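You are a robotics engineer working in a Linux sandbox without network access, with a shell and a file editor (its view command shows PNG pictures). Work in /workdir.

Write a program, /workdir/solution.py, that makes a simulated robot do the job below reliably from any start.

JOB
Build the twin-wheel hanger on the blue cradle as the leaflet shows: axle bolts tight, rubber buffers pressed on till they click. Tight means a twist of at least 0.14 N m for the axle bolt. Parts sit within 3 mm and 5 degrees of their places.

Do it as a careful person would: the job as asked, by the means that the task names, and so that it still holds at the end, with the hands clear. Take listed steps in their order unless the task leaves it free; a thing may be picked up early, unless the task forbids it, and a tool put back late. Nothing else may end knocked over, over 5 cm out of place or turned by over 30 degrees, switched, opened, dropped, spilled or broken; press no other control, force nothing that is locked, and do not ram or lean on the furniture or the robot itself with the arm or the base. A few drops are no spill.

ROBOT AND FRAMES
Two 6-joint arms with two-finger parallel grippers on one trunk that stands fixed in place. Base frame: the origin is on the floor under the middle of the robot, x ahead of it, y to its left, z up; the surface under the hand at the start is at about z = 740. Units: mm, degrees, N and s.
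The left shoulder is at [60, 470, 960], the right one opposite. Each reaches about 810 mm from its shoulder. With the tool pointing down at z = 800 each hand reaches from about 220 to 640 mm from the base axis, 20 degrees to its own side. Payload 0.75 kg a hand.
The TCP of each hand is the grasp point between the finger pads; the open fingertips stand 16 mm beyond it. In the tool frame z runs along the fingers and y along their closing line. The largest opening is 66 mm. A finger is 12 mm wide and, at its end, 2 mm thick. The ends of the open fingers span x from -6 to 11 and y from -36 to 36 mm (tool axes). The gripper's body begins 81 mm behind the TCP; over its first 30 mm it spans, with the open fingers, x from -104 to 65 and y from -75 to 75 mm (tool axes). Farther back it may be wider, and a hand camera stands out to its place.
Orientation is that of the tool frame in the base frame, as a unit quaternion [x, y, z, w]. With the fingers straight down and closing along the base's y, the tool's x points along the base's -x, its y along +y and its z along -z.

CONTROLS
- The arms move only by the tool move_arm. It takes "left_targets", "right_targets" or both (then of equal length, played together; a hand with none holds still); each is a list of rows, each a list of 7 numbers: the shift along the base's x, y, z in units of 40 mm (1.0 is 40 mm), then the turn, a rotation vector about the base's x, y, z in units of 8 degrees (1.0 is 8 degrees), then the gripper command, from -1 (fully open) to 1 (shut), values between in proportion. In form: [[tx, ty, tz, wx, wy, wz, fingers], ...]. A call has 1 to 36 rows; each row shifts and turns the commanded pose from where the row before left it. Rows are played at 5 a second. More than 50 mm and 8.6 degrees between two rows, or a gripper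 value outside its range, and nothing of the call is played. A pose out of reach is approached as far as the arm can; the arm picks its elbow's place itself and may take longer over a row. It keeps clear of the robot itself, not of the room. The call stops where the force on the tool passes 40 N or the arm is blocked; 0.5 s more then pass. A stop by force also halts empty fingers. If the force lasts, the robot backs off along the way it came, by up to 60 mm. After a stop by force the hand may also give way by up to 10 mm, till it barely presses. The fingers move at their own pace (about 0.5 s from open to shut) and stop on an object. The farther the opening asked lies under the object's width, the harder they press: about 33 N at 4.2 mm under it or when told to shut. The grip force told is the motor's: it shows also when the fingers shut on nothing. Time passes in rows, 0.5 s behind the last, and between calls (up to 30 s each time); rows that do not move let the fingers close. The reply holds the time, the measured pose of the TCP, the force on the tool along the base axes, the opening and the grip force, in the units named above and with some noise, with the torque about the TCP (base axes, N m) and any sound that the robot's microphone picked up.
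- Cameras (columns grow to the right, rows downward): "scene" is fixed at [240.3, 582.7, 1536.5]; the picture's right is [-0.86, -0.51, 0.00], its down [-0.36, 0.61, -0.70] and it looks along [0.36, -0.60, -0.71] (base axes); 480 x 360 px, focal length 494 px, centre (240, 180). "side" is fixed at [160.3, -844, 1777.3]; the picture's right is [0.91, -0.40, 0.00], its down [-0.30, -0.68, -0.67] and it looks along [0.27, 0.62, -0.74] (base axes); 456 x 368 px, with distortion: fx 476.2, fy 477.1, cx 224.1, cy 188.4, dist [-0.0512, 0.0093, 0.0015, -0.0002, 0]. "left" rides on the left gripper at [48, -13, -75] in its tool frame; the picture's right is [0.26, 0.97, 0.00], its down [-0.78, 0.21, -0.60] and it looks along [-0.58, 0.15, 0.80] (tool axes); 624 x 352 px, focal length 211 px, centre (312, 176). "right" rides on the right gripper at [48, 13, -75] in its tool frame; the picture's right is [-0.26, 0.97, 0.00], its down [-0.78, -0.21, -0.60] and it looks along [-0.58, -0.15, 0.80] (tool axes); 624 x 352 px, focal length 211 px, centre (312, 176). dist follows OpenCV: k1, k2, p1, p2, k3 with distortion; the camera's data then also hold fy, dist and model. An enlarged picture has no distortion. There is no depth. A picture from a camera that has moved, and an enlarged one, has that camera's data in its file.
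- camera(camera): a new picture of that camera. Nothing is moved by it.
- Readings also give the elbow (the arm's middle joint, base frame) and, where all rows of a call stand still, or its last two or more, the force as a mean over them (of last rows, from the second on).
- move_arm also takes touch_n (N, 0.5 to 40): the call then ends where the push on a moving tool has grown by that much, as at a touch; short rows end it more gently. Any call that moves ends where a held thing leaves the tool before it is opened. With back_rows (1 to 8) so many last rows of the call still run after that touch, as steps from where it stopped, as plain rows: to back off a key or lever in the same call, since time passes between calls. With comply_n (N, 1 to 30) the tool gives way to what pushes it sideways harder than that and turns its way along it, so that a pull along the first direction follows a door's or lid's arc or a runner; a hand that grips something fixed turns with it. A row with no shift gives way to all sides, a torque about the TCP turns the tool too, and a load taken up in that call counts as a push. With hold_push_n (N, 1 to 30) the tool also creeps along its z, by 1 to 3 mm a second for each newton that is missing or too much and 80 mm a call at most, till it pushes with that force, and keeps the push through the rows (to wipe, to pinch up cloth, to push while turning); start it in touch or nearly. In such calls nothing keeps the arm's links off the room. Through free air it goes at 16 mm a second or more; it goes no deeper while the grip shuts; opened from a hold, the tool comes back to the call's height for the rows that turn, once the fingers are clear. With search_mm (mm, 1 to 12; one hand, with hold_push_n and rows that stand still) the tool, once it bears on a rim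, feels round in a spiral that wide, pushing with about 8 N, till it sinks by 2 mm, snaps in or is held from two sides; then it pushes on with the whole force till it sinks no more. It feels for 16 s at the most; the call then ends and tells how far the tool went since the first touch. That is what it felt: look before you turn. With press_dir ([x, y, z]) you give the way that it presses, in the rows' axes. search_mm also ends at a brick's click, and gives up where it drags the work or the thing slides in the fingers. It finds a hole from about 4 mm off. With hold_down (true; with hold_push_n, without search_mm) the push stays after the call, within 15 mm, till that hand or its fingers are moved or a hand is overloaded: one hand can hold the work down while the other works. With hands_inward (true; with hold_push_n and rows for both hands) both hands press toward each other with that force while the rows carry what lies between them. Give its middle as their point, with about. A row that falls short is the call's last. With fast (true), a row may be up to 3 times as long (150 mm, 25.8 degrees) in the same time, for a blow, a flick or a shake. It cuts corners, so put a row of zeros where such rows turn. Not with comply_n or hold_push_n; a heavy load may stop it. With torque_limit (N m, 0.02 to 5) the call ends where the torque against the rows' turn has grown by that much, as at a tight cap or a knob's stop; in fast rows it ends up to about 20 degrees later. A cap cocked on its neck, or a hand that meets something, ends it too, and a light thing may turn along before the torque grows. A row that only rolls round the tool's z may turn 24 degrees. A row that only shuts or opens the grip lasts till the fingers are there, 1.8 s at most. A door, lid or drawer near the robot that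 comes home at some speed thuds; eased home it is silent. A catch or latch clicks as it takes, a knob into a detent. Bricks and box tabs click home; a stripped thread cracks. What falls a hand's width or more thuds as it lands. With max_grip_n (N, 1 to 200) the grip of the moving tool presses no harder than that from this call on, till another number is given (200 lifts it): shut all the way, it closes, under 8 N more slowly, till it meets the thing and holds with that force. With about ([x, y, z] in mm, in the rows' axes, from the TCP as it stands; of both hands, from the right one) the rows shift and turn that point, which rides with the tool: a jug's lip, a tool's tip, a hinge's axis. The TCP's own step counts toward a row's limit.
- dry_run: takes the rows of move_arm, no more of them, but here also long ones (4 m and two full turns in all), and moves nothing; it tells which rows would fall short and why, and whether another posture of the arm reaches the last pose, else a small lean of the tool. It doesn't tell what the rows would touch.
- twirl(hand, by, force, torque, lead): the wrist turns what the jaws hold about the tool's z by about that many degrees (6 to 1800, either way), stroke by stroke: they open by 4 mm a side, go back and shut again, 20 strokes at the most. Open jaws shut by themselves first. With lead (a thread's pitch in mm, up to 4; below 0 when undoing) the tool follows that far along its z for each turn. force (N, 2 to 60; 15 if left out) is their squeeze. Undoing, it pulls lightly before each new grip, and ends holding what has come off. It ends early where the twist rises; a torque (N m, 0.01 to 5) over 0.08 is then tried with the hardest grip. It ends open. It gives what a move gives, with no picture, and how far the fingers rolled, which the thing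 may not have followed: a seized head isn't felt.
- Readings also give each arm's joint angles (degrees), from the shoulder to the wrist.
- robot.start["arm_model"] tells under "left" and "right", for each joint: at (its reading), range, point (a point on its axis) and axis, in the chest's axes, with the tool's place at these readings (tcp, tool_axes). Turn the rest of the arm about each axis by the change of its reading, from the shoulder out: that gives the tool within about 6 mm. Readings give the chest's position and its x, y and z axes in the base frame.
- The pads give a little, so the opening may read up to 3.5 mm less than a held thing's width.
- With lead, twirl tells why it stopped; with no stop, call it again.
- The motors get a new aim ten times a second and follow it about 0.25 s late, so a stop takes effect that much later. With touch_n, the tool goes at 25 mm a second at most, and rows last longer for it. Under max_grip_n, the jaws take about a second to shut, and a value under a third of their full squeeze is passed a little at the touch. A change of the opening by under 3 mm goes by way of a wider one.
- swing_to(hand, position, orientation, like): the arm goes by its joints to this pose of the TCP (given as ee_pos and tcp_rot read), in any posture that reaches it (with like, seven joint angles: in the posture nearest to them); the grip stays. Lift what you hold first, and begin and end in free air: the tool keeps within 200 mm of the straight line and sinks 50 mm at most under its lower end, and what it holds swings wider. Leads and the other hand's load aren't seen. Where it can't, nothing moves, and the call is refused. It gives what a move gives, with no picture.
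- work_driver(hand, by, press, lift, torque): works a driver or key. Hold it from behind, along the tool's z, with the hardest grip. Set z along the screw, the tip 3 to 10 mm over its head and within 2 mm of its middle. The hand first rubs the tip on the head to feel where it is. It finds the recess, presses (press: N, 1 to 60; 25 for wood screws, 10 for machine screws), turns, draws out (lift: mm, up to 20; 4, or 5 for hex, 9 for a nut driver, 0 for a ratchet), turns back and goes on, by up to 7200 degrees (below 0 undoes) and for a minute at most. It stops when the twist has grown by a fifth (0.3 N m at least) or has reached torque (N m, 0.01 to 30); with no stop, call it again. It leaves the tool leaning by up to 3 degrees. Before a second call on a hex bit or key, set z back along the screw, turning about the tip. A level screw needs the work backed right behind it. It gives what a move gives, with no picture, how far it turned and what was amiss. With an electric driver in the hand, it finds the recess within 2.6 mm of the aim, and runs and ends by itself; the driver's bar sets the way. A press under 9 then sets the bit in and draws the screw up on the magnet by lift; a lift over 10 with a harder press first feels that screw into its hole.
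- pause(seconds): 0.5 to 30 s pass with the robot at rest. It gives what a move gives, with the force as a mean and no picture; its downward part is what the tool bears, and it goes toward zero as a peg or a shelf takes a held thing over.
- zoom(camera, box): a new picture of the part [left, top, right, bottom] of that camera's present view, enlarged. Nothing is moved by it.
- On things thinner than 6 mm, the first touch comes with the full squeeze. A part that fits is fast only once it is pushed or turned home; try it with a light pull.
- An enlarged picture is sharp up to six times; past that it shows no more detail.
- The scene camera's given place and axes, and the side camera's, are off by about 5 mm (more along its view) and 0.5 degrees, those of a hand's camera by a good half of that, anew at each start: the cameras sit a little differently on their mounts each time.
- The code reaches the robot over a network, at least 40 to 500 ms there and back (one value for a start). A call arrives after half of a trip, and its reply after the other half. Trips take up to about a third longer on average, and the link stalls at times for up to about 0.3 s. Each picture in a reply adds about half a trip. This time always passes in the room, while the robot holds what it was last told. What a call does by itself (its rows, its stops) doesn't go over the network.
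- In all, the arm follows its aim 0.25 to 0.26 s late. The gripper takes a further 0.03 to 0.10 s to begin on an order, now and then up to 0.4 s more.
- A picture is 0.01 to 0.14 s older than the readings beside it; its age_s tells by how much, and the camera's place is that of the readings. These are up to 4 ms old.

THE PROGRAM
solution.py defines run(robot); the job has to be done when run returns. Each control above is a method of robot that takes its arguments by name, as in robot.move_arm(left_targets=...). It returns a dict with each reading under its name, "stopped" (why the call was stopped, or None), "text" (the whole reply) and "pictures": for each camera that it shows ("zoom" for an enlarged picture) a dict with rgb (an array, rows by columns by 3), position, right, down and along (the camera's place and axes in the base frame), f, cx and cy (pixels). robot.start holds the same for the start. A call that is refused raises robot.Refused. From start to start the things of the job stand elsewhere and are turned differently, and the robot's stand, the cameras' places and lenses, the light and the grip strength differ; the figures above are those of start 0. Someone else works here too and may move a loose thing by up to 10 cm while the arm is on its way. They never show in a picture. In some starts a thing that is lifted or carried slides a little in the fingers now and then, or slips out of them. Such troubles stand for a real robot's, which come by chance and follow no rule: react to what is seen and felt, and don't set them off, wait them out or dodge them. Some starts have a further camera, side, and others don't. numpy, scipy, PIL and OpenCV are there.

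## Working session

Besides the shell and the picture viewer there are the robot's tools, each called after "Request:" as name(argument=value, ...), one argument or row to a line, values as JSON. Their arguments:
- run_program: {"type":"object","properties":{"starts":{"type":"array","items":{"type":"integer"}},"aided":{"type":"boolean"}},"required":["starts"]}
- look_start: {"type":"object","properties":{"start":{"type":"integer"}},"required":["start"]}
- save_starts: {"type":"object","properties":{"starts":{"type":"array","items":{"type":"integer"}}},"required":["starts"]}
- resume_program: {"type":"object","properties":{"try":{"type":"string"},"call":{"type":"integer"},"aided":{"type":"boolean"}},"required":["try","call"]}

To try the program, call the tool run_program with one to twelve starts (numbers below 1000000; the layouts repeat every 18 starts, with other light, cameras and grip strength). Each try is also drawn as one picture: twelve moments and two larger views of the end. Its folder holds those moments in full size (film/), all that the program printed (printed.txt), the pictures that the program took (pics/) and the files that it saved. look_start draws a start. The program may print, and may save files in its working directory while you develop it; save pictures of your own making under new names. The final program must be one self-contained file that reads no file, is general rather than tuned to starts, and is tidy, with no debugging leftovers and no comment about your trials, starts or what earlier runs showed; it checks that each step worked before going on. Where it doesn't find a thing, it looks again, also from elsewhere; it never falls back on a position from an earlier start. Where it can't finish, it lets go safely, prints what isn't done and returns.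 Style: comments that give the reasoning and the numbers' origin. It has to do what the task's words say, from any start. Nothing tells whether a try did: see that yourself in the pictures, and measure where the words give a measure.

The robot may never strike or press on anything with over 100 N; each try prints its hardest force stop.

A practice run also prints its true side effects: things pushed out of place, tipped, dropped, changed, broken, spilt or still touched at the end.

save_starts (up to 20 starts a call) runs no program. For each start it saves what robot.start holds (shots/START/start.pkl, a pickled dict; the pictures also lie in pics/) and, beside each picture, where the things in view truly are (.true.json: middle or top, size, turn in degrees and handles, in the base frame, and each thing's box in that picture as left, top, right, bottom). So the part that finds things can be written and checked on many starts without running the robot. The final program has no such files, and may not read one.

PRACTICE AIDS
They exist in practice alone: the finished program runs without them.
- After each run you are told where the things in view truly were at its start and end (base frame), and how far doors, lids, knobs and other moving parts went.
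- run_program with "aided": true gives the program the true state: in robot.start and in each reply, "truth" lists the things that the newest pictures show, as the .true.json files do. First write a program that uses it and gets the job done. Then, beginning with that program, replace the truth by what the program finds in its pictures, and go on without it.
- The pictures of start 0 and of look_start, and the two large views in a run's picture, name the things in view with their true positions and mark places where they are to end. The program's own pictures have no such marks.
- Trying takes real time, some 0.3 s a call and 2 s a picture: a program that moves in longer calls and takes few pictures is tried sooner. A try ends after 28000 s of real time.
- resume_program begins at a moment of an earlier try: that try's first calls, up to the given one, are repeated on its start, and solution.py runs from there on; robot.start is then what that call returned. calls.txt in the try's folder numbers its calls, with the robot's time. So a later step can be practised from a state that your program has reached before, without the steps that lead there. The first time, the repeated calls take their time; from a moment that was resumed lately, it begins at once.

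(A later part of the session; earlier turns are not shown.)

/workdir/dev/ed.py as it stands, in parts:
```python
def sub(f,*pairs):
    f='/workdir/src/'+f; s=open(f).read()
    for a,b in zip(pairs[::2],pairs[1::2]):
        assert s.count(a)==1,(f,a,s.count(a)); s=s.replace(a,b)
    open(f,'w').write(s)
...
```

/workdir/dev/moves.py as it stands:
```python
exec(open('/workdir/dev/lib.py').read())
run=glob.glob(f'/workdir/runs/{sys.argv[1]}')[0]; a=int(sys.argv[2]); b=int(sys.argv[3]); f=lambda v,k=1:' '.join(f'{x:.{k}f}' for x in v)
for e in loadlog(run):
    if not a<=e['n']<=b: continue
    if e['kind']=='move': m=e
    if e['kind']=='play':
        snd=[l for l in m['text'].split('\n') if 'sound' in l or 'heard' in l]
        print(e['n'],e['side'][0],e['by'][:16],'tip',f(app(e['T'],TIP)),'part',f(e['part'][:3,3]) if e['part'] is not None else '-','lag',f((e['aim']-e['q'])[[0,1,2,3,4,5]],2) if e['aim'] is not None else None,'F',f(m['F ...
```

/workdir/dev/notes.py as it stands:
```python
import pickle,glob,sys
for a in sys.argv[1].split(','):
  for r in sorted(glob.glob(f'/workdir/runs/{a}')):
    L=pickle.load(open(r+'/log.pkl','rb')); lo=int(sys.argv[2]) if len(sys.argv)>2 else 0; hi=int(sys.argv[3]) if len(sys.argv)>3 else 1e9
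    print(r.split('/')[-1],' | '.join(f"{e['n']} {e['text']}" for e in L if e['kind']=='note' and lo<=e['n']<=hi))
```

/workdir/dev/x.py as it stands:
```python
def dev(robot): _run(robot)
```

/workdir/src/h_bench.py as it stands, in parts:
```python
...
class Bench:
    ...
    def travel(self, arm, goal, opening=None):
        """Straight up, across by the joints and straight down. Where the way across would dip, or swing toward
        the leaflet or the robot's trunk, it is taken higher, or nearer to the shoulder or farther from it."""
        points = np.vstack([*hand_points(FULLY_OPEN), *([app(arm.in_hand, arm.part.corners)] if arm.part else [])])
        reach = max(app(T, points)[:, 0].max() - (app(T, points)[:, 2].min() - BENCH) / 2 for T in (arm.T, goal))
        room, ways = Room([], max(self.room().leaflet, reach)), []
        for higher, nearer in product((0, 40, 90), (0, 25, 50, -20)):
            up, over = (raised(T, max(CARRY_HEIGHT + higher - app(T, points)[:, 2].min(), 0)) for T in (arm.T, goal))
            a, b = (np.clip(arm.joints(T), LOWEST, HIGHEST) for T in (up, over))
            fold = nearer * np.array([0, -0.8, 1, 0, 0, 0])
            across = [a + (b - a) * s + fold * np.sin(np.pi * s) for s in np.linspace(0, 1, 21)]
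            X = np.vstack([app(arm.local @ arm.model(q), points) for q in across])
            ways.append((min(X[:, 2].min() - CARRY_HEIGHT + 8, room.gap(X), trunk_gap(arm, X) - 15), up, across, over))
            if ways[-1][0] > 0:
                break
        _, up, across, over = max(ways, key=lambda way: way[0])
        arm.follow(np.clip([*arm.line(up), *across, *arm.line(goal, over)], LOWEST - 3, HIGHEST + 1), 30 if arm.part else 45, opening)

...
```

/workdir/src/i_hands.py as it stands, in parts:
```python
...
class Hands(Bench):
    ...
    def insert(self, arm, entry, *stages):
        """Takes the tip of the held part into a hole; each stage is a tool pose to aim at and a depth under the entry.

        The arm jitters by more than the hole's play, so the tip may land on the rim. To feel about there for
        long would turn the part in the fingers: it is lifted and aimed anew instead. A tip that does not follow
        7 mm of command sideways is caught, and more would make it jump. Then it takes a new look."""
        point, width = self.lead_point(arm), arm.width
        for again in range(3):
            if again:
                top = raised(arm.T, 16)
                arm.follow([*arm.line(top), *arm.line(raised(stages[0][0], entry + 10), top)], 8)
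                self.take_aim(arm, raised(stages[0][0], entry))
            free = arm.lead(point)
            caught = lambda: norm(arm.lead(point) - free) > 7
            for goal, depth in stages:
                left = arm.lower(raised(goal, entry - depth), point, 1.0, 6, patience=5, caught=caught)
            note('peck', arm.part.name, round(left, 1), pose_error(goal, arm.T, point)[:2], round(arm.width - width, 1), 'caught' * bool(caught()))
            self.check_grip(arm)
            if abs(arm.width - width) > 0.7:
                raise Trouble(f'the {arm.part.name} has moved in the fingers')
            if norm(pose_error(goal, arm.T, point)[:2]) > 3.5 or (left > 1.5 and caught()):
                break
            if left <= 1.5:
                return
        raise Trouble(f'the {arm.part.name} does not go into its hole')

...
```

```bash
cd /workdir && cat > /tmp/e.py <<'E'
exec(open('/workdir/dev/ed.py').read())
sub('h_bench.py',"""        for higher, nearer in product((0, 40, 90), (0, 25, 50, -20)):""",
"""        for higher, nearer in sorted(product((0, 40, 90), (0, 25, 50, -20)), key=lambda way: way[0] + 2 * abs(way[1])):""")
E
python3 /tmp/e.py; sed -i "s/'caught' \* bool(caught())/'caught' if caught() else ''/" src/i_hands.py; python3 dev/build.py dbg.py x.py; python3 dev/lint.py | grep -E "undefined|globals|methods|attrs" | grep -v SPY; sed -n '/def insert/,/def lead_point/p' src/i_hands.py; sed -n '/def lead(/,/def relax/p' src/e_arm.py
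```

```text
unused globals ['go_on', 'upto']
unused methods []
unused attrs ['truth']
    def insert(self, arm, entry, *stages):
        """Takes the tip of the held part into a hole; each stage is a tool pose to aim at and a depth under the entry.

        The arm jitters by more than the hole's play, so the tip may land on the rim. To feel about there for
        long would turn the part in the fingers: it is lifted and aimed anew instead. A tip that does not follow
        7 mm of command sideways is caught, and more would make it jump. Then it takes a new look."""
        point, width = self.lead_point(arm), arm.width
        for again in range(3):
            if again:
                top = raised(arm.T, 16)
                arm.follow([*arm.line(top), *arm.line(raised(stages[0][0], entry + 10), top)], 8)
                self.take_aim(arm, raised(stages[0][0], entry))
            free = arm.lead(point)
            caught = lambda: norm(arm.lead(point) - free) > 7
            for goal, depth in stages:
                left = arm.lower(raised(goal, entry - depth), point, 1.0, 6, patience=5, caught=caught)
            note('peck', arm.part.name, round(left, 1), pose_error(goal, arm.T, point)[:2], round(arm.width - width, 1), 'caught' if caught() else '')
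            self.check_grip(arm)
            if abs(arm.width - width) > 0.7:
                raise Trouble(f'the {arm.part.name} has moved in the fingers')
            if norm(pose_error(goal, arm.T, point)[:2]) > 3.5 or (left > 1.5 and caught()):
                break
            if left <= 1.5:
                return
        raise Trouble(f'the {arm.part.name} does not go into its hole')

    def lead_point(self, arm):
    def lead(self, point):
        """How far the command lies sideways of a point of the tool, beyond what the joints' lag explains."""
        return jacobian(self.q, point)[:2] @ (self.aim - self.aim_for(self.q))

    def lower(self, goal, point, step=1.5, give=8.0, guided=-np.inf, patience=0, way=None, caught=lambda: False):
        """Takes a point of the tool straight down to its goal, and tells how high over that it ends.

        The arm is soft, so a touch shows as a command that runs ahead of the tool: give (mm) of that, 2 to 3 N,
        ends it. With patience it first feels round for a hole in so many steps of a spiral. Under the height
        guided, or once it is caught, the hole leads the way and nothing is corrected sideways. A way gives the
        pose for each height."""
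        ahead, felt, way = 0.0, 0, way or partial(raised, goal)
        for _ in range(80 + patience):
            error = pose_error(goal, self.T, point)[:3]
            height, touching, led = -error[2], ahead > give, -error[2] < guided or caught()
            if height < 0.4 or (touching and (felt >= patience or led)):
                break
            felt += touching
            aside = -error * [1, 1, 0] if led else 0.06 * felt * rz(35 * felt)[:, 0]
            down = 0 if touching else min(step, max(height / 2, 0.6))
            commanded = self.nudge(pose(aside) @ way(height - down), point, self.joints(way(height - down)) - self.joints(way(height)))
            sunk = height + pose_error(goal, self.T, point)[2]
            ahead = max(ahead + max(-commanded[2], down / 3) - sunk, 0)      # a wound-up arm takes no more steps, but is stuck too
        return -pose_error(goal, self.T, point)[2]

    def relax(self):
```

Request:
run_program(
  starts=[306,307,309,310,311,314,315,317,320,321,322,323],
)

```text
start 306: the program ran to its end; ended at 1635 s after 1000 calls; force stops 0; side effects: none; picture: runs/040_start306/film.png
truly, at the start (base frame, mm): hanger frame middle [592.0, 225.0, 767.0], turned -76.0 degrees; nylon wheel middle [421.0, 29.0, 749.0], turned 155.0 degrees; brass bush middle [598.0, -167.0, 773.0], turned -84.0 degrees; axle washer middle [548.0, -172.0, 770.0], turned -84.0 degrees; nylon wheel middle [410.0, -346.0, 749.0], turned 171.0 degrees; brass bush middle [603.0, -219.0, 773.0], turned -84.0 degrees; axle washer middle [553.0, -224.0, 770.0], turned -84.0 degrees; axle bolt middle [581.0, -300.0, 747.0], turned -135.0 degrees; rubber buffer middle [498.0, -177.0, 769.0], turned -84.0 degrees; axle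 bolt middle [407.0, -231.0, 747.0], turned -14.0 degrees; rubber buffer middle [503.0, -229.0, 769.0], turned -84.0 degrees; coil spring middle [395.0, -430.0, 751.0], turned -95.0 degrees; nylon guide middle [485.0, -395.0, 753.0], turned -84.0 degrees; nylon guide middle [475.0, -455.0, 753.0], turned -98.0 degrees; frame rest middle [580.0, 235.0, 746.0], turned -173.0 degrees; axle board middle [575.0, -195.0, 756.0], turned -84.0 degrees
truly, at the end (base frame, mm): hanger frame middle [537.0, 0.0, 770.0], turned -90.0 degrees; nylon wheel middle [586.0, 50.0, 769.0], turned 110.0 degrees; brass bush middle [586.0, 50.0, 773.0], turned 17.0 degrees; axle washer middle [586.0, 50.0, 788.0], turned -126.0 degrees; nylon wheel middle [585.0, -50.0, 769.0], turned 4.0 degrees; brass bush middle [585.0, -50.0, 773.0], turned -142.0 degrees; axle washer middle [586.0, -50.0, 788.0], turned -156.0 degrees; axle bolt middle [586.0, -50.0, 778.0], turned -47.0 degrees; rubber buffer middle [585.0, 106.0, 770.0], turned 160.0 degrees; axle bolt middle [585.0, 50.0, 778.0], turned 81.0 degrees; rubber buffer middle [586.0, -106.0, 770.0], turned 157.0 degrees; anti-jump disc middle [410.0, 450.0, 749.0], turned -90.0 degrees; anti-jump disc middle [395.0, 530.0, 749.0], turned -90.0 degrees; coil spring middle [395.0, -430.0, 751.0], turned -95.0 degrees; nylon guide middle [475.0, -455.0, 753.0], turned -98.0 degrees; wax pot middle [510.0, 435.0, 763.0], turned -90.0 degrees
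196 slide in the right wheel: the wheel is not under the hole of its fork
375 lay on the left washer: the washer has turned in the fingers
595 put in the right bolt: the right arm was stopped in row 7 (right hand): the held thing left the tool
613 put in the right bolt: the right arm was stopped in row 3 (right hand): the held thing left the tool
970 press on the right buffer: the frame stands askew on its pins
1000 The hanger is built.
1000 calls 1000 sim 1635 real 2741

start 307: the program ran to its end; ended at 1306 s after 897 calls; force stops 0; side effects: none; picture: runs/040_start307/film.png
truly, at the start (base frame, mm): hanger frame middle [495.0, 217.0, 765.0], turned -2.0 degrees; nylon wheel middle [346.0, 19.0, 749.0], turned 120.0 degrees; brass bush middle [524.0, -217.0, 773.0], turned -90.0 degrees; axle washer middle [474.0, -217.0, 770.0], turned -90.0 degrees; nylon wheel middle [349.0, -135.0, 749.0], turned -159.0 degrees; brass bush middle [524.0, -269.0, 773.0], turned -90.0 degrees; axle washer middle [474.0, -269.0, 770.0], turned -90.0 degrees; axle bolt middle [450.0, -148.0, 747.0], turned 5.0 degrees; rubber buffer middle [424.0, -217.0, 769.0], turned -90.0 degrees; axle bolt middle [343.0, -289.0, 747.0], turned 40.0 degrees; rubber buffer middle [424.0, -269.0, 769.0], turned -90.0 degrees; nylon guide middle [435.0, -395.0, 753.0], turned -84.0 degrees; frame rest middle [447.0, 266.0, 746.0], turned 167.0 degrees; coil spring middle [345.0, -430.0, 751.0], turned -95.0 degrees; axle board middle [499.0, -243.0, 756.0], turned -90.0 degrees; nylon guide middle [425.0, -455.0, 753.0], turned -98.0 degrees
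truly, at the end (base frame, mm): hanger frame middle [486.0, 1.0, 770.0], turned -90.0 degrees; nylon wheel middle [535.0, 50.0, 769.0], turned -116.0 degrees; brass bush middle [535.0, 50.0, 773.0], turned -8.0 degrees; axle washer middle [535.0, 51.0, 788.0], turned -176.0 degrees; nylon wheel middle [534.0, -50.0, 769.0], turned 29.0 degrees; brass bush middle [534.0, -50.0, 773.0], turned -165.0 degrees; axle washer middle [534.0, -49.0, 788.0], turned 38.0 degrees; axle bolt middle [535.0, 50.0, 778.0], turned 101.0 degrees; rubber buffer middle [535.0, 106.0, 770.0], turned -140.0 degrees; axle bolt middle [535.0, -50.0, 778.0], turned 150.0 degrees; rubber buffer middle [535.0, -106.0, 770.0], turned 145.0 degrees; anti-jump disc middle [360.0, 450.0, 749.0], turned -90.0 degrees; coil spring middle [345.0, -430.0, 751.0], turned -95.0 degrees; anti-jump disc middle [345.0, 530.0, 749.0], turned -90.0 degrees; nylon guide middle [425.0, -455.0, 753.0], turned -98.0 degrees; wax pot middle [460.0, 435.0, 763.0], turned -90.0 degrees
373 put in the right bush: the bush does not go into its hole
897 The hanger is built.
897 calls 897 sim 1306 real 2225

start 309: the program ran to its end; ended at 1192 s after 790 calls; force stops 0; side effects: none; picture: runs/040_start309/film.png
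truly, at the start (base frame, mm): hanger frame middle [494.0, 213.0, 766.0], turned -18.0 degrees; nylon wheel middle [313.0, 0.0, 749.0], turned -154.0 degrees; brass bush middle [508.0, -252.0, 773.0], turned -93.0 degrees; axle washer middle [458.0, -249.0, 770.0], turned -93.0 degrees; nylon wheel middle [309.0, -369.0, 749.0], turned -146.0 degrees; brass bush middle [505.0, -304.0, 773.0], turned -93.0 degrees; axle washer middle [455.0, -301.0, 770.0], turned -93.0 degrees; axle bolt middle [494.0, -192.0, 747.0], turned -95.0 degrees; rubber buffer middle [408.0, -246.0, 769.0], turned -93.0 degrees; axle bolt middle [608.0, -166.0, 747.0], turned 102.0 degrees; rubber buffer middle [405.0, -298.0, 769.0], turned -93.0 degrees; coil spring middle [345.0, -480.0, 751.0], turned -95.0 degrees; nylon guide middle [435.0, -445.0, 753.0], turned -84.0 degrees; nylon guide middle [425.0, -505.0, 753.0], turned -98.0 degrees; axle board middle [481.0, -277.0, 756.0], turned -93.0 degrees; latch plate middle [545.0, -485.0, 749.0], turned -87.0 degrees
truly, at the end (base frame, mm): hanger frame middle [486.0, -50.0, 770.0], turned -90.0 degrees; nylon wheel middle [534.0, 0.0, 769.0], turned -63.0 degrees; brass bush middle [534.0, 0.0, 773.0], turned -24.0 degrees; axle washer middle [534.0, 0.0, 788.0], turned -15.0 degrees; nylon wheel middle [534.0, -100.0, 769.0], turned 12.0 degrees; brass bush middle [534.0, -100.0, 773.0], turned 28.0 degrees; axle washer middle [534.0, -100.0, 788.0], turned 72.0 degrees; axle bolt middle [534.0, -100.0, 778.0], turned 5.0 degrees; rubber buffer middle [535.0, 56.0, 770.0], turned 135.0 degrees; axle bolt middle [535.0, 0.0, 778.0], turned 67.0 degrees; rubber buffer middle [534.0, -156.0, 770.0], turned 156.0 degrees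; coil spring middle [345.0, -480.0, 751.0], turned -95.0 degrees; anti-jump disc middle [345.0, 480.0, 749.0], turned -90.0 degrees; anti-jump disc middle [360.0, 400.0, 749.0], turned -90.0 degrees; nylon guide middle [425.0, -505.0, 753.0], turned -98.0 degrees; nylon guide middle [435.0, -445.0, 753.0], turned -84.0 degrees
790 The hanger is built.
790 calls 790 sim 1192 real 2139

start 310: the program ran to its end; ended at 1673 s after 1018 calls; force stops 0; side effects: none; picture: runs/040_start310/film.png
truly, at the start (base frame, mm): hanger frame middle [458.0, 229.0, 766.0], turned -72.0 degrees; nylon wheel middle [321.0, -218.0, 749.0], turned 83.0 degrees; brass bush middle [503.0, -189.0, 773.0], turned -88.0 degrees; axle washer middle [453.0, -190.0, 770.0], turned -88.0 degrees; nylon wheel middle [296.0, -54.0, 749.0], turned 95.0 degrees; brass bush middle [505.0, -241.0, 773.0], turned -88.0 degrees; axle washer middle [455.0, -242.0, 770.0], turned -88.0 degrees; axle bolt middle [288.0, -139.0, 747.0], turned -76.0 degrees; rubber buffer middle [403.0, -192.0, 769.0], turned -88.0 degrees; axle bolt middle [413.0, -340.0, 747.0], turned -74.0 degrees; rubber buffer middle [405.0, -244.0, 769.0], turned -88.0 degrees; axle board middle [479.0, -216.0, 756.0], turned -88.0 degrees; nylon guide middle [385.0, -395.0, 753.0], turned -84.0 degrees; nylon guide middle [375.0, -455.0, 753.0], turned -98.0 degrees; coil spring middle [295.0, -430.0, 751.0], turned -95.0 degrees; latch plate middle [495.0, -435.0, 749.0], turned -87.0 degrees
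truly, at the end (base frame, mm): hanger frame middle [437.0, 0.0, 770.0], turned -90.0 degrees; nylon wheel middle [486.0, -51.0, 769.0], turned -137.0 degrees; brass bush middle [485.0, 50.0, 773.0], turned -4.0 degrees; axle washer middle [485.0, 50.0, 788.0], turned 2.0 degrees; nylon wheel middle [485.0, 49.0, 769.0], turned -166.0 degrees; brass bush middle [486.0, -50.0, 773.0], turned 5.0 degrees; axle washer middle [486.0, -50.0, 788.0], turned 30.0 degrees; axle bolt middle [486.0, 50.0, 778.0], turned 84.0 degrees; rubber buffer middle [485.0, 106.0, 770.0], turned 9.0 degrees; axle bolt middle [486.0, -50.0, 778.0], turned 47.0 degrees; rubber buffer middle [486.0, -106.0, 770.0], turned 41.0 degrees; anti-jump disc middle [310.0, 450.0, 749.0], turned -90.0 degrees; nylon guide middle [375.0, -455.0, 753.0], turned -98.0 degrees; wax pot middle [410.0, 435.0, 763.0], turned -90.0 degrees; coil spring middle [295.0, -430.0, 751.0], turned -95.0 degrees; anti-jump disc middle [295.0, 530.0, 749.0], turned -90.0 degrees
84 put the frame on its pins: the frame tips in the fingers
964 press on the right buffer: the frame stands askew on its pins
989 press on the right buffer: the frame stands askew on its pins
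1018 The hanger is built.
1018 calls 1018 sim 1673 real 2692

start 311: the program ran to its end; ended at 1425 s after 965 calls; force stops 0; side effects: none; picture: runs/040_start311/film.png
truly, at the start (base frame, mm): hanger frame middle [374.0, 264.0, 765.0], turned 52.0 degrees; nylon wheel middle [318.0, 45.0, 749.0], turned -171.0 degrees; brass bush middle [565.0, -157.0, 773.0], turned -83.0 degrees; axle washer middle [515.0, -163.0, 770.0], turned -83.0 degrees; nylon wheel middle [362.0, -92.0, 749.0], turned 1.0 degrees; brass bush middle [571.0, -209.0, 773.0], turned -83.0 degrees; axle washer middle [521.0, -214.0, 770.0], turned -83.0 degrees; axle bolt middle [298.0, -187.0, 747.0], turned 35.0 degrees; rubber buffer middle [466.0, -168.0, 769.0], turned -83.0 degrees; axle bolt middle [596.0, -17.0, 747.0], turned 18.0 degrees; rubber buffer middle [472.0, -220.0, 769.0], turned -83.0 degrees; nylon guide middle [435.0, -345.0, 753.0], turned -84.0 degrees; coil spring middle [345.0, -380.0, 751.0], turned -95.0 degrees; nylon guide middle [425.0, -405.0, 753.0], turned -98.0 degrees; axle board middle [543.0, -186.0, 756.0], turned -83.0 degrees; latch plate middle [545.0, -385.0, 749.0], turned -87.0 degrees
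truly, at the end (base frame, mm): hanger frame middle [486.0, 50.0, 770.0], turned -90.0 degrees; nylon wheel middle [535.0, 100.0, 769.0], turned 4.0 degrees; brass bush middle [535.0, 99.0, 773.0], turned 18.0 degrees; axle washer middle [535.0, 99.0, 788.0], turned -97.0 degrees; nylon wheel middle [534.0, -1.0, 769.0], turned 95.0 degrees; brass bush middle [534.0, -1.0, 773.0], turned -46.0 degrees; axle washer middle [534.0, -1.0, 788.0], turned -63.0 degrees; axle bolt middle [534.0, -1.0, 778.0], turned 89.0 degrees; rubber buffer middle [535.0, 155.0, 770.0], turned -156.0 degrees; axle bolt middle [535.0, 99.0, 778.0], turned -57.0 degrees; rubber buffer middle [534.0, -57.0, 770.0], turned 81.0 degrees; anti-jump disc middle [360.0, 500.0, 749.0], turned -90.0 degrees; coil spring middle [345.0, -380.0, 751.0], turned -95.0 degrees; latch bar middle [345.0, -580.0, 746.0], turned -88.0 degrees; anti-jump disc middle [345.0, 580.0, 749.0], turned -90.0 degrees; wax pot middle [460.0, 485.0, 763.0], turned -90.0 degrees
935 press on the right buffer: the frame stands askew on its pins
965 The hanger is built.
965 calls 965 sim 1425 real 2519

start 314: the program ran to its end; ended at 1394 s after 938 calls; force stops 0; side effects: none; picture: runs/040_start314/film.png
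truly, at the start (base frame, mm): hanger frame middle [519.0, 212.0, 766.0], turned 174.0 degrees; nylon wheel middle [343.0, -165.0, 749.0], turned -58.0 degrees; brass bush middle [540.0, -194.0, 773.0], turned -91.0 degrees; axle washer middle [490.0, -194.0, 770.0], turned -91.0 degrees; nylon wheel middle [318.0, -268.0, 749.0], turned -159.0 degrees; brass bush middle [539.0, -246.0, 773.0], turned -91.0 degrees; axle washer middle [489.0, -246.0, 770.0], turned -91.0 degrees; axle bolt middle [613.0, -331.0, 747.0], turned 166.0 degrees; rubber buffer middle [440.0, -193.0, 769.0], turned -91.0 degrees; axle bolt middle [602.0, 12.0, 747.0], turned -35.0 degrees; rubber buffer middle [439.0, -245.0, 769.0], turned -91.0 degrees; nylon guide middle [435.0, -395.0, 753.0], turned -84.0 degrees; axle board middle [514.0, -220.0, 756.0], turned -91.0 degrees; nylon guide middle [425.0, -455.0, 753.0], turned -98.0 degrees; coil spring middle [345.0, -430.0, 751.0], turned -95.0 degrees; latch plate middle [545.0, -435.0, 749.0], turned -87.0 degrees
truly, at the end (base frame, mm): hanger frame middle [486.0, 0.0, 770.0], turned -90.0 degrees; nylon wheel middle [535.0, 50.0, 769.0], turned -1.0 degrees; brass bush middle [535.0, 50.0, 773.0], turned -22.0 degrees; axle washer middle [535.0, 50.0, 788.0], turned -172.0 degrees; nylon wheel middle [534.0, -50.0, 769.0], turned -31.0 degrees; brass bush middle [534.0, -50.0, 773.0], turned -6.0 degrees; axle washer middle [534.0, -50.0, 788.0], turned -5.0 degrees; axle bolt middle [534.0, -50.0, 778.0], turned -13.0 degrees; rubber buffer middle [535.0, 106.0, 770.0], turned -40.0 degrees; axle bolt middle [535.0, 50.0, 778.0], turned 14.0 degrees; rubber buffer middle [534.0, -106.0, 770.0], turned 124.0 degrees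; anti-jump disc middle [345.0, 530.0, 749.0], turned -90.0 degrees; coil spring middle [345.0, -430.0, 751.0], turned -95.0 degrees; anti-jump disc middle [360.0, 450.0, 749.0], turned -90.0 degrees; nylon guide middle [425.0, -455.0, 753.0], turned -98.0 degrees; nylon guide middle [435.0, -395.0, 753.0], turned -84.0 degrees
401 lay on the left washer: the washer is not in line with its bush
938 The hanger is built.
938 calls 938 sim 1394 real 2329

start 315: the program ran to its end; ended at 1280 s after 926 calls; force stops 0; side effects: none; picture: runs/040_start315/film.png
truly, at the start (base frame, mm): hanger frame middle [445.0, 238.0, 761.0], turned 67.0 degrees; nylon wheel middle [310.0, 9.0, 749.0], turned 135.0 degrees; brass bush middle [482.0, -203.0, 773.0], turned -73.0 degrees; axle washer middle [434.0, -218.0, 770.0], turned -73.0 degrees; nylon wheel middle [284.0, -297.0, 749.0], turned -13.0 degrees; brass bush middle [497.0, -253.0, 773.0], turned -73.0 degrees; axle washer middle [449.0, -268.0, 770.0], turned -73.0 degrees; axle bolt middle [341.0, -110.0, 747.0], turned -171.0 degrees; rubber buffer middle [386.0, -233.0, 769.0], turned -73.0 degrees; axle bolt middle [584.0, -36.0, 747.0], turned -165.0 degrees; rubber buffer middle [402.0, -282.0, 769.0], turned -73.0 degrees; nylon guide middle [385.0, -395.0, 753.0], turned -84.0 degrees; frame rest middle [364.0, 244.0, 746.0], turned 161.0 degrees; coil spring middle [295.0, -430.0, 751.0], turned -95.0 degrees; nylon guide middle [375.0, -455.0, 753.0], turned -98.0 degrees; axle board middle [466.0, -235.0, 756.0], turned -73.0 degrees
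truly, at the end (base frame, mm): hanger frame middle [437.0, 0.0, 770.0], turned -90.0 degrees; nylon wheel middle [486.0, 50.0, 769.0], turned -77.0 degrees; brass bush middle [486.0, 50.0, 773.0], turned 20.0 degrees; axle washer middle [485.0, 50.0, 788.0], turned 2.0 degrees; nylon wheel middle [485.0, -50.0, 769.0], turned 159.0 degrees; brass bush middle [485.0, -50.0, 773.0], turned 41.0 degrees; axle washer middle [485.0, -50.0, 788.0], turned 50.0 degrees; axle bolt middle [485.0, -50.0, 778.0], turned 63.0 degrees; rubber buffer middle [486.0, 106.0, 770.0], turned -163.0 degrees; axle bolt middle [486.0, 50.0, 778.0], turned 97.0 degrees; rubber buffer middle [485.0, -106.0, 770.0], turned 55.0 degrees; anti-jump disc middle [310.0, 450.0, 749.0], turned -90.0 degrees; nylon guide middle [375.0, -455.0, 753.0], turned -98.0 degrees; wax pot middle [410.0, 435.0, 763.0], turned -90.0 degrees; coil spring middle [295.0, -430.0, 751.0], turned -95.0 degrees; anti-jump disc middle [295.0, 530.0, 749.0], turned -90.0 degrees
896 press on the right buffer: the frame stands askew on its pins
926 The hanger is built.
926 calls 926 sim 1280 real 2190

start 317: the program ran to its end; ended at 1614 s after 890 calls; force stops 0; side effects: none; picture: runs/040_start317/film.png
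truly, at the start (base frame, mm): hanger frame middle [435.0, 234.0, 766.0], turned 162.0 degrees; nylon wheel middle [338.0, -176.0, 749.0], turned 0.0 degrees; brass bush middle [540.0, -249.0, 773.0], turned -90.0 degrees; axle washer middle [490.0, -249.0, 770.0], turned -90.0 degrees; nylon wheel middle [325.0, -367.0, 749.0], turned 118.0 degrees; brass bush middle [540.0, -301.0, 773.0], turned -90.0 degrees; axle washer middle [490.0, -301.0, 770.0], turned -90.0 degrees; axle bolt middle [349.0, -250.0, 747.0], turned -152.0 degrees; rubber buffer middle [440.0, -249.0, 769.0], turned -90.0 degrees; axle bolt middle [419.0, -195.0, 747.0], turned 115.0 degrees; rubber buffer middle [440.0, -301.0, 769.0], turned -90.0 degrees; nylon guide middle [435.0, -445.0, 753.0], turned -84.0 degrees; coil spring middle [345.0, -480.0, 751.0], turned -95.0 degrees; nylon guide middle [425.0, -505.0, 753.0], turned -98.0 degrees; axle board middle [515.0, -275.0, 756.0], turned -90.0 degrees; latch plate middle [545.0, -485.0, 749.0], turned -87.0 degrees
truly, at the end (base frame, mm): hanger frame middle [486.0, -50.0, 770.0], turned -90.0 degrees; nylon wheel middle [535.0, 0.0, 769.0], turned 107.0 degrees; brass bush middle [535.0, 0.0, 773.0], turned -20.0 degrees; axle washer middle [535.0, 0.0, 788.0], turned -2.0 degrees; nylon wheel middle [534.0, -100.0, 769.0], turned -73.0 degrees; brass bush middle [534.0, -100.0, 773.0], turned 7.0 degrees; axle washer middle [534.0, -100.0, 788.0], turned 26.0 degrees; axle bolt middle [534.0, -100.0, 778.0], turned 47.0 degrees; rubber buffer middle [535.0, 56.0, 770.0], turned 84.0 degrees; axle bolt middle [535.0, 0.0, 778.0], turned 60.0 degrees; rubber buffer middle [534.0, -156.0, 770.0], turned 142.0 degrees;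 anti-jump disc middle [345.0, 480.0, 749.0], turned -90.0 degrees; coil spring middle [345.0, -480.0, 751.0], turned -95.0 degrees; anti-jump disc middle [360.0, 400.0, 749.0], turned -90.0 degrees; nylon guide middle [425.0, -505.0, 753.0], turned -98.0 degrees; nylon guide middle [435.0, -445.0, 753.0], turned -84.0 degrees
424 put in the left bolt: the grip on the bolt failed
829 press on the right buffer: the buffer is not where it was expected
890 The hanger is built.
890 calls 890 sim 1613 real 2534

start 320: the program ran to its end; ended at 2333 s after 1267 calls; force stops 0; side effects: none; picture: runs/040_start320/film.png
truly, at the start (base frame, mm): hanger frame middle [448.0, 411.0, 766.0], turned 141.0 degrees; nylon wheel middle [330.0, 93.0, 749.0], turned -90.0 degrees; brass bush middle [548.0, -40.0, 773.0], turned -89.0 degrees; axle washer middle [498.0, -40.0, 770.0], turned -89.0 degrees; nylon wheel middle [431.0, -172.0, 749.0], turned 98.0 degrees; brass bush middle [549.0, -92.0, 773.0], turned -89.0 degrees; axle washer middle [499.0, -92.0, 770.0], turned -89.0 degrees; axle bolt middle [649.0, -159.0, 747.0], turned 91.0 degrees; rubber buffer middle [448.0, -41.0, 769.0], turned -89.0 degrees; axle bolt middle [294.0, -150.0, 747.0], turned 127.0 degrees; rubber buffer middle [449.0, -93.0, 769.0], turned -89.0 degrees; coil spring middle [345.0, -280.0, 751.0], turned -95.0 degrees; nylon guide middle [435.0, -245.0, 753.0], turned -84.0 degrees; nylon guide middle [425.0, -305.0, 753.0], turned -98.0 degrees; axle board middle [523.0, -66.0, 756.0], turned -89.0 degrees; latch plate middle [545.0, -285.0, 749.0], turned -87.0 degrees
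truly, at the end (base frame, mm): hanger frame middle [486.0, 151.0, 770.0], turned -90.0 degrees; nylon wheel middle [535.0, 201.0, 769.0], turned -157.0 degrees; brass bush middle [534.0, 201.0, 773.0], turned -28.0 degrees; axle washer middle [534.0, 201.0, 788.0], turned -45.0 degrees; nylon wheel middle [535.0, 101.0, 769.0], turned -12.0 degrees; brass bush middle [535.0, 101.0, 773.0], turned -100.0 degrees; axle washer middle [535.0, 101.0, 788.0], turned -56.0 degrees; axle bolt middle [534.0, 201.0, 778.0], turned 92.0 degrees; rubber buffer middle [534.0, 257.0, 770.0], turned 28.0 degrees; axle bolt middle [535.0, 101.0, 778.0], turned 108.0 degrees; rubber buffer middle [535.0, 45.0, 770.0], turned -61.0 degrees; latch bar middle [345.0, -480.0, 746.0], turned -88.0 degrees; anti-jump disc middle [360.0, 600.0, 749.0], turned -90.0 degrees; frame rest middle [411.0, 391.0, 746.0], turned 179.0 degrees; wax pot middle [460.0, 585.0, 763.0], turned -90.0 degrees; nylon guide middle [425.0, -305.0, 753.0], turned -98.0 degrees
82 put the frame on its pins: the frame tips in the fingers
963 press on the left buffer: the buffer is not where it was expected
981 press on the left buffer: the grip on the buffer failed
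997 press on the left buffer: the grip on the buffer failed
1013 press on the left buffer: the grip on the buffer failed
1028 press on the left buffer: the grip on the buffer failed
1045 press on the left buffer: the grip on the buffer failed
1060 press on the left buffer: the grip on the buffer failed
1078 press on the left buffer: the grip on the buffer failed
1097 press on the left buffer: the grip on the buffer failed
1114 press on the left buffer: the grip on the buffer failed
1212 press on the right buffer: the buffer is not where it was expected
1267 The hanger is built.
1267 calls 1267 sim 2332 real 3505

start 321: the program ran to its end; ended at 1447 s after 960 calls; force stops 0; side effects: none; picture: runs/040_start321/film.png
truly, at the start (base frame, mm): hanger frame middle [407.0, 387.0, 766.0], turned 166.0 degrees; nylon wheel middle [360.0, 197.0, 749.0], turned -56.0 degrees; brass bush middle [559.0, -100.0, 773.0], turned -90.0 degrees; axle washer middle [509.0, -100.0, 770.0], turned -90.0 degrees; nylon wheel middle [377.0, -208.0, 749.0], turned 105.0 degrees; brass bush middle [560.0, -152.0, 773.0], turned -90.0 degrees; axle washer middle [510.0, -152.0, 770.0], turned -90.0 degrees; axle bolt middle [418.0, -34.0, 747.0], turned -78.0 degrees; rubber buffer middle [459.0, -100.0, 769.0], turned -90.0 degrees; axle bolt middle [347.0, 13.0, 747.0], turned 173.0 degrees; rubber buffer middle [460.0, -152.0, 769.0], turned -90.0 degrees; nylon guide middle [435.0, -295.0, 753.0], turned -84.0 degrees; nylon guide middle [425.0, -355.0, 753.0], turned -98.0 degrees; coil spring middle [345.0, -330.0, 751.0], turned -95.0 degrees; latch plate middle [545.0, -335.0, 749.0], turned -87.0 degrees; axle board middle [535.0, -126.0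, 756.0], turned -90.0 degrees
truly, at the end (base frame, mm): hanger frame middle [487.0, 100.0, 770.0], turned -90.0 degrees; nylon wheel middle [535.0, 150.0, 769.0], turned 154.0 degrees; brass bush middle [535.0, 150.0, 773.0], turned 32.0 degrees; axle washer middle [535.0, 150.0, 788.0], turned -101.0 degrees; nylon wheel middle [535.0, 49.0, 769.0], turned 40.0 degrees; brass bush middle [535.0, 50.0, 773.0], turned -62.0 degrees; axle washer middle [535.0, 50.0, 788.0], turned 162.0 degrees; axle bolt middle [535.0, 150.0, 778.0], turned -2.0 degrees; rubber buffer middle [536.0, 206.0, 770.0], turned -119.0 degrees; axle bolt middle [535.0, 50.0, 778.0], turned 79.0 degrees; rubber buffer middle [535.0, -6.0, 770.0], turned -5.0 degrees; latch bar middle [345.0, -530.0, 746.0], turned -88.0 degrees; anti-jump disc middle [360.0, 550.0, 749.0], turned -90.0 degrees; frame rest middle [368.0, 375.0, 746.0], turned -173.0 degrees; wax pot middle [460.0, 535.0, 763.0], turned -90.0 degrees; coil spring middle [345.0, -330.0, 751.0], turned -95.0 degrees
253 slide in the right wheel: the wheel is not under the hole of its fork
931 press on the right buffer: the frame stands askew on its pins
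960 The hanger is built.
960 calls 960 sim 1447 real 2382

start 322: the program ran to its end; ended at 1209 s after 842 calls; force stops 0; side effects: none; picture: runs/040_start322/film.png
truly, at the start (base frame, mm): hanger frame middle [427.0, 180.0, 764.0], turned -14.0 degrees; nylon wheel middle [609.0, -149.0, 749.0], turned 127.0 degrees; brass bush middle [532.0, -258.0, 773.0], turned -88.0 degrees; axle washer middle [482.0, -260.0, 770.0], turned -88.0 degrees; nylon wheel middle [354.0, -74.0, 749.0], turned -120.0 degrees; brass bush middle [534.0, -310.0, 773.0], turned -88.0 degrees; axle washer middle [484.0, -312.0, 770.0], turned -88.0 degrees; axle bolt middle [365.0, -407.0, 747.0], turned 70.0 degrees; rubber buffer middle [432.0, -262.0, 769.0], turned -88.0 degrees; axle bolt middle [488.0, -181.0, 747.0], turned -79.0 degrees; rubber buffer middle [434.0, -314.0, 769.0], turned -88.0 degrees; nylon guide middle [435.0, -445.0, 753.0], turned -84.0 degrees; axle board middle [508.0, -285.0, 756.0], turned -88.0 degrees; coil spring middle [345.0, -480.0, 751.0], turned -95.0 degrees; nylon guide middle [425.0, -505.0, 753.0], turned -98.0 degrees; frame rest middle [396.0, 165.0, 746.0], turned -164.0 degrees
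truly, at the end (base frame, mm): hanger frame middle [486.0, -50.0, 770.0], turned -90.0 degrees; nylon wheel middle [534.0, 0.0, 769.0], turned 160.0 degrees; brass bush middle [534.0, 0.0, 773.0], turned 4.0 degrees; axle washer middle [534.0, 0.0, 788.0], turned -3.0 degrees; nylon wheel middle [534.0, -100.0, 769.0], turned -14.0 degrees; brass bush middle [534.0, -100.0, 773.0], turned 24.0 degrees; axle washer middle [534.0, -100.0, 788.0], turned 94.0 degrees; axle bolt middle [534.0, -100.0, 778.0], turned 43.0 degrees; rubber buffer middle [534.0, 56.0, 770.0], turned 119.0 degrees; axle bolt middle [534.0, 0.0, 778.0], turned 73.0 degrees; rubber buffer middle [534.0, -156.0, 770.0], turned 41.0 degrees; anti-jump disc middle [345.0, 480.0, 749.0], turned -90.0 degrees; coil spring middle [345.0, -480.0, 751.0], turned -95.0 degrees; anti-jump disc middle [360.0, 400.0, 749.0], turned -90.0 degrees; nylon guide middle [425.0, -505.0, 753.0], turned -98.0 degrees; nylon guide middle [435.0, -445.0, 753.0], turned -84.0 degrees
842 The hanger is built.
842 calls 842 sim 1209 real 2117

start 323: the program ran to its end; ended at 1397 s after 977 calls; force stops 0; side effects: none; picture: runs/040_start323/film.png
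truly, at the start (base frame, mm): hanger frame middle [410.0, 271.0, 772.0], turned 164.0 degrees; nylon wheel middle [315.0, 0.0, 749.0], turned -30.0 degrees; brass bush middle [447.0, -141.0, 773.0], turned -100.0 degrees; axle washer middle [398.0, -132.0, 770.0], turned -100.0 degrees; nylon wheel middle [288.0, -296.0, 749.0], turned -40.0 degrees; brass bush middle [438.0, -192.0, 773.0], turned -100.0 degrees; axle washer middle [389.0, -183.0, 770.0], turned -100.0 degrees; axle bolt middle [658.0, -232.0, 747.0], turned -26.0 degrees; rubber buffer middle [349.0, -123.0, 769.0], turned -100.0 degrees; axle bolt middle [592.0, -230.0, 747.0], turned 69.0 degrees; rubber buffer middle [340.0, -174.0, 769.0], turned -100.0 degrees; axle board middle [418.0, -162.0, 756.0], turned -100.0 degrees; nylon guide middle [385.0, -345.0, 753.0], turned -84.0 degrees; frame rest middle [406.0, 312.0, 746.0], turned 172.0 degrees; coil spring middle [295.0, -380.0, 751.0], turned -95.0 degrees; nylon guide middle [375.0, -405.0, 753.0], turned -98.0 degrees
truly, at the end (base frame, mm): hanger frame middle [437.0, 50.0, 770.0], turned -90.0 degrees; nylon wheel middle [485.0, 100.0, 769.0], turned 135.0 degrees; brass bush middle [485.0, 100.0, 773.0], turned 120.0 degrees; axle washer middle [485.0, 100.0, 788.0], turned -30.0 degrees; nylon wheel middle [485.0, 0.0, 769.0], turned 170.0 degrees; brass bush middle [485.0, 0.0, 773.0], turned -5.0 degrees; axle washer middle [485.0, 0.0, 788.0], turned 31.0 degrees; axle bolt middle [485.0, 0.0, 778.0], turned 143.0 degrees; rubber buffer middle [486.0, 156.0, 770.0], turned -15.0 degrees; axle bolt middle [486.0, 100.0, 778.0], turned 103.0 degrees; rubber buffer middle [485.0, -56.0, 770.0], turned 130.0 degrees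; anti-jump disc middle [310.0, 500.0, 749.0], turned -90.0 degrees; wax pot middle [410.0, 485.0, 763.0], turned -90.0 degrees; nylon guide middle [375.0, -405.0, 753.0], turned -98.0 degrees; coil spring middle [295.0, -380.0, 751.0], turned -95.0 degrees; anti-jump disc middle [295.0, 580.0, 749.0], turned -90.0 degrees
256 put in the left bush: the bush is not where it was expected
344 put in the left bush: the bush does not go into its hole
359 put in the left bush: the bush has turned in the fingers
952 press on the right buffer: the frame stands askew on its pins
977 The hanger is built.
977 calls 977 sim 1397 real 2351
```

```bash
cd /workdir; python3 dev/notes.py '040*320' 940 1270 | tr '|' '\n' | cut -c1-150 | head -90; python3 dev/moves.py '040*320' 965 1000 | cut -c1-170
```

```text
040_start320 954 buffer False 20 [9.6 0.5 6.5] 
 963 identify buffer [542. 252. 756.] 0.97 [543.1 253.9 769.4] 90 
 963 !! press on the left buffer: the buffer is not where it was expected 
 968 buffer l (-50, 'top') 11.5  
 980 short -0.6 
 981 !! press on the left buffer: the grip on the buffer failed 
 986 buffer l (-50, 'top') 13.0  
 996 short -0.0 
 997 !! press on the left buffer: the grip on the buffer failed 
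 1002 buffer l (40, 'top') 11.5  
 1012 short 0.4 
 1013 !! press on the left buffer: the grip on the buffer failed 
 1018 buffer l (40, 'top') 12.9  
 1027 short -0.7 
 1028 !! press on the left buffer: the grip on the buffer failed 
 1033 buffer l (40, 'top') 13.9  
 1044 short -0.7 
 1045 !! press on the left buffer: the grip on the buffer failed 
 1050 buffer l (-40, 'top') 15.0  
 1059 short -0.1 
 1060 !! press on the left buffer: the grip on the buffer failed 
 1065 buffer l (80, 'top') 15.0 stage 
 1077 short 0.2 
 1078 !! press on the left buffer: the grip on the buffer failed 
 1083 buffer l (-90, 'top') 15.6 stage 
 1096 short -0.3 
 1097 !! press on the left buffer: the grip on the buffer failed 
 1102 buffer l (40, 'top') 15.4  
 1113 short -0.6 
 1114 !! press on the left buffer: the grip on the buffer failed 
 1119 buffer l (90, 'top') 16.1 stage 
 1135 short -1.6 
 1150 buffer l (45, 'top') 10.7  
 1160 short -0.5 
 1193 buffer True 6 [-0.4  1.8 -1.1] 
 1204 buffer off [ 0.5  0.3 -0.3] 
 1204 yaw 0.5383013414021178 
 1204 buffer r (45, 'top') 11.6  
 1212 identify buffer [440. -96. 756.] 1.0 [441.8 -98.4 766.6] 0 
 1212 !! press on the right buffer: the buffer is not where it was expected 
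 1217 buffer l (-35, 'top') 3.8  
 1229 short 0.1 
 1256 buffer True 6 [-1.4  0.1 -1.3] 
 1264 buffer off [ 0.  -0.1 -0. ] 
 1264 yaw 0.1572126442565045 
 1267 !! The hanger is built.
965 l set_fingers<let_ tip 526.3 260.2 831.5 part - lag -0.19 -1.27 -0.58 -0.19 0.05 -0.25 F 0 -0 -1 Mz 0.0 w 40.8 
966 l follow<rise tip 524.9 258.3 866.7 part - lag -0.30 -1.89 -0.96 0.03 0.14 -0.33 F 0 -1 -1 Mz 0.05 w 40.8 
968 r set_fingers<let_ tip 396.5 62.1 847.3 part - lag -0.09 -1.44 -0.48 -0.04 0.11 0.08 F 2 3 1 Mz -0.02 w 65.6 
969 r follow<travel tip 316.3 -469.1 985.6 part - lag -0.45 -0.41 -0.25 0.08 -0.32 -0.16 F 2 0 1 Mz -0.02 w 65.6 
971 l follow<travel tip 540.0 249.1 799.7 part - lag -0.44 -0.59 -0.08 -0.19 -0.14 -0.22 F 0 0 1 Mz -0.02 w 65.6 
974 l follow<descend tip 543.5 251.6 772.2 part - lag 0.12 -0.52 -0.66 -0.18 -0.09 -0.03 F -3 0 1 Mz -0.01 w 31.6 
975 l nudge<settle tip 543.5 251.8 769.5 part - lag 0.27 -0.67 -0.60 0.21 0.12 -0.25 F -3 0 1 Mz -0.03 w 31.6 
976 l nudge<settle tip 542.8 253.0 769.2 part - lag 0.25 -0.69 -0.48 -0.30 0.07 0.35 F -1 1 1 Mz 0.03 w 31.6 
977 l nudge<lower tip 543.3 253.2 768.0 part - lag 0.23 -0.59 -0.50 -0.53 -0.13 0.23 F -1 -0 1 Mz 0.0 w 31.6 
978 l nudge<lower tip 543.4 253.5 766.6 part - lag 0.22 -0.53 -0.44 -0.88 -0.13 0.71 F -1 0 1 Mz 0.0 w 31.6 
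979 l nudge<lower tip 542.9 253.3 765.0 part - lag 0.22 -0.56 -0.50 -0.75 0.12 0.54 F -3 0 1 Mz 0.02 w 31.6 
980 l nudge<lower tip 542.5 253.0 763.7 part - lag 0.23 -0.64 -0.50 -0.82 0.06 0.61 F -1 1 1 Mz -0.01 w 31.6 
981 l set_fingers<pick tip 540.8 249.9 763.9 part - lag 0.48 -0.66 -0.45 -0.78 -0.31 0.46 F -6 2 4 Mz -0.01 w 22.4 
983 l set_fingers<let_ tip 539.5 249.2 763.6 part - lag -0.11 -1.30 -0.41 -0.52 -0.10 0.10 F 0 -1 0 Mz -0.05 w 34.7 
984 l follow<rise tip 539.6 249.5 799.2 part - lag -0.26 -2.02 -0.12 -0.15 0.03 -0.24 F 2 -0 -1 Mz 0.01 w 34.3 
986 r set_fingers<let_ tip 316.3 -469.8 982.0 part - lag 0.13 -0.30 -0.92 0.09 -0.11 -0.05 F -2 -0 -1 Mz -0.06 w 65.6 
987 l follow<travel tip 537.8 252.8 795.9 part - lag 0.12 -0.51 -0.85 -0.28 -0.10 0.26 F -3 0 0 Mz -0.04 w 66.0 
990 l follow<descend tip 545.6 249.6 773.0 part - lag 0.22 -0.91 -0.09 -0.88 -0.44 1.03 F -2 0 1 Mz 0.0 w 32.0 
991 l nudge<settle tip 545.3 249.5 772.3 part - lag 0.34 -0.57 -0.20 -0.20 0.37 0.03 F -1 -1 1 Mz 0.03 w 32.0 
992 l nudge<settle tip 542.3 250.4 770.0 part - lag 0.33 -0.52 -0.22 -0.09 0.24 0.24 F -1 0 1 Mz 0.04 w 32.0 
993 l nudge<lower tip 541.2 251.6 765.8 part - lag 0.24 -0.78 -0.17 -0.34 -0.16 0.30 F -2 1 1 Mz -0.01 w 32.0 
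994 l nudge<lower tip 542.1 252.0 765.6 part - lag 0.21 -0.58 -0.34 -0.51 0.01 0.42 F -2 0 2 Mz -0.03 w 32.0 
995 l nudge<lower tip 541.5 251.9 765.3 part - lag 0.21 -0.43 -0.42 -0.84 0.19 0.53 F -1 1 0 Mz 0.04 w 32.0 
996 l nudge<lower tip 541.4 250.8 764.1 part - lag 0.10 -0.62 -0.51 -0.20 -0.01 0.34 F -3 1 2 Mz 0.03 w 32.0 
997 l set_fingers<pick tip 541.9 251.1 764.1 part - lag -0.00 -0.78 -0.25 -0.18 -0.31 -0.09 F -3 0 2 Mz -0.07 w 29.6 
999 l set_fingers<let_ tip 542.3 250.1 765.3 part - lag -0.10 -1.40 -0.53 0.04 -0.05 -0.29 F 1 -0 -1 Mz -0.02 w 41.8 
1000 l follow<rise tip 543.4 250.4 801.9 part - lag -0.16 -2.18 0.04 -0.46 -0.08 0.21 F 2 0 -3 Mz 0.01 w 41.8 
```

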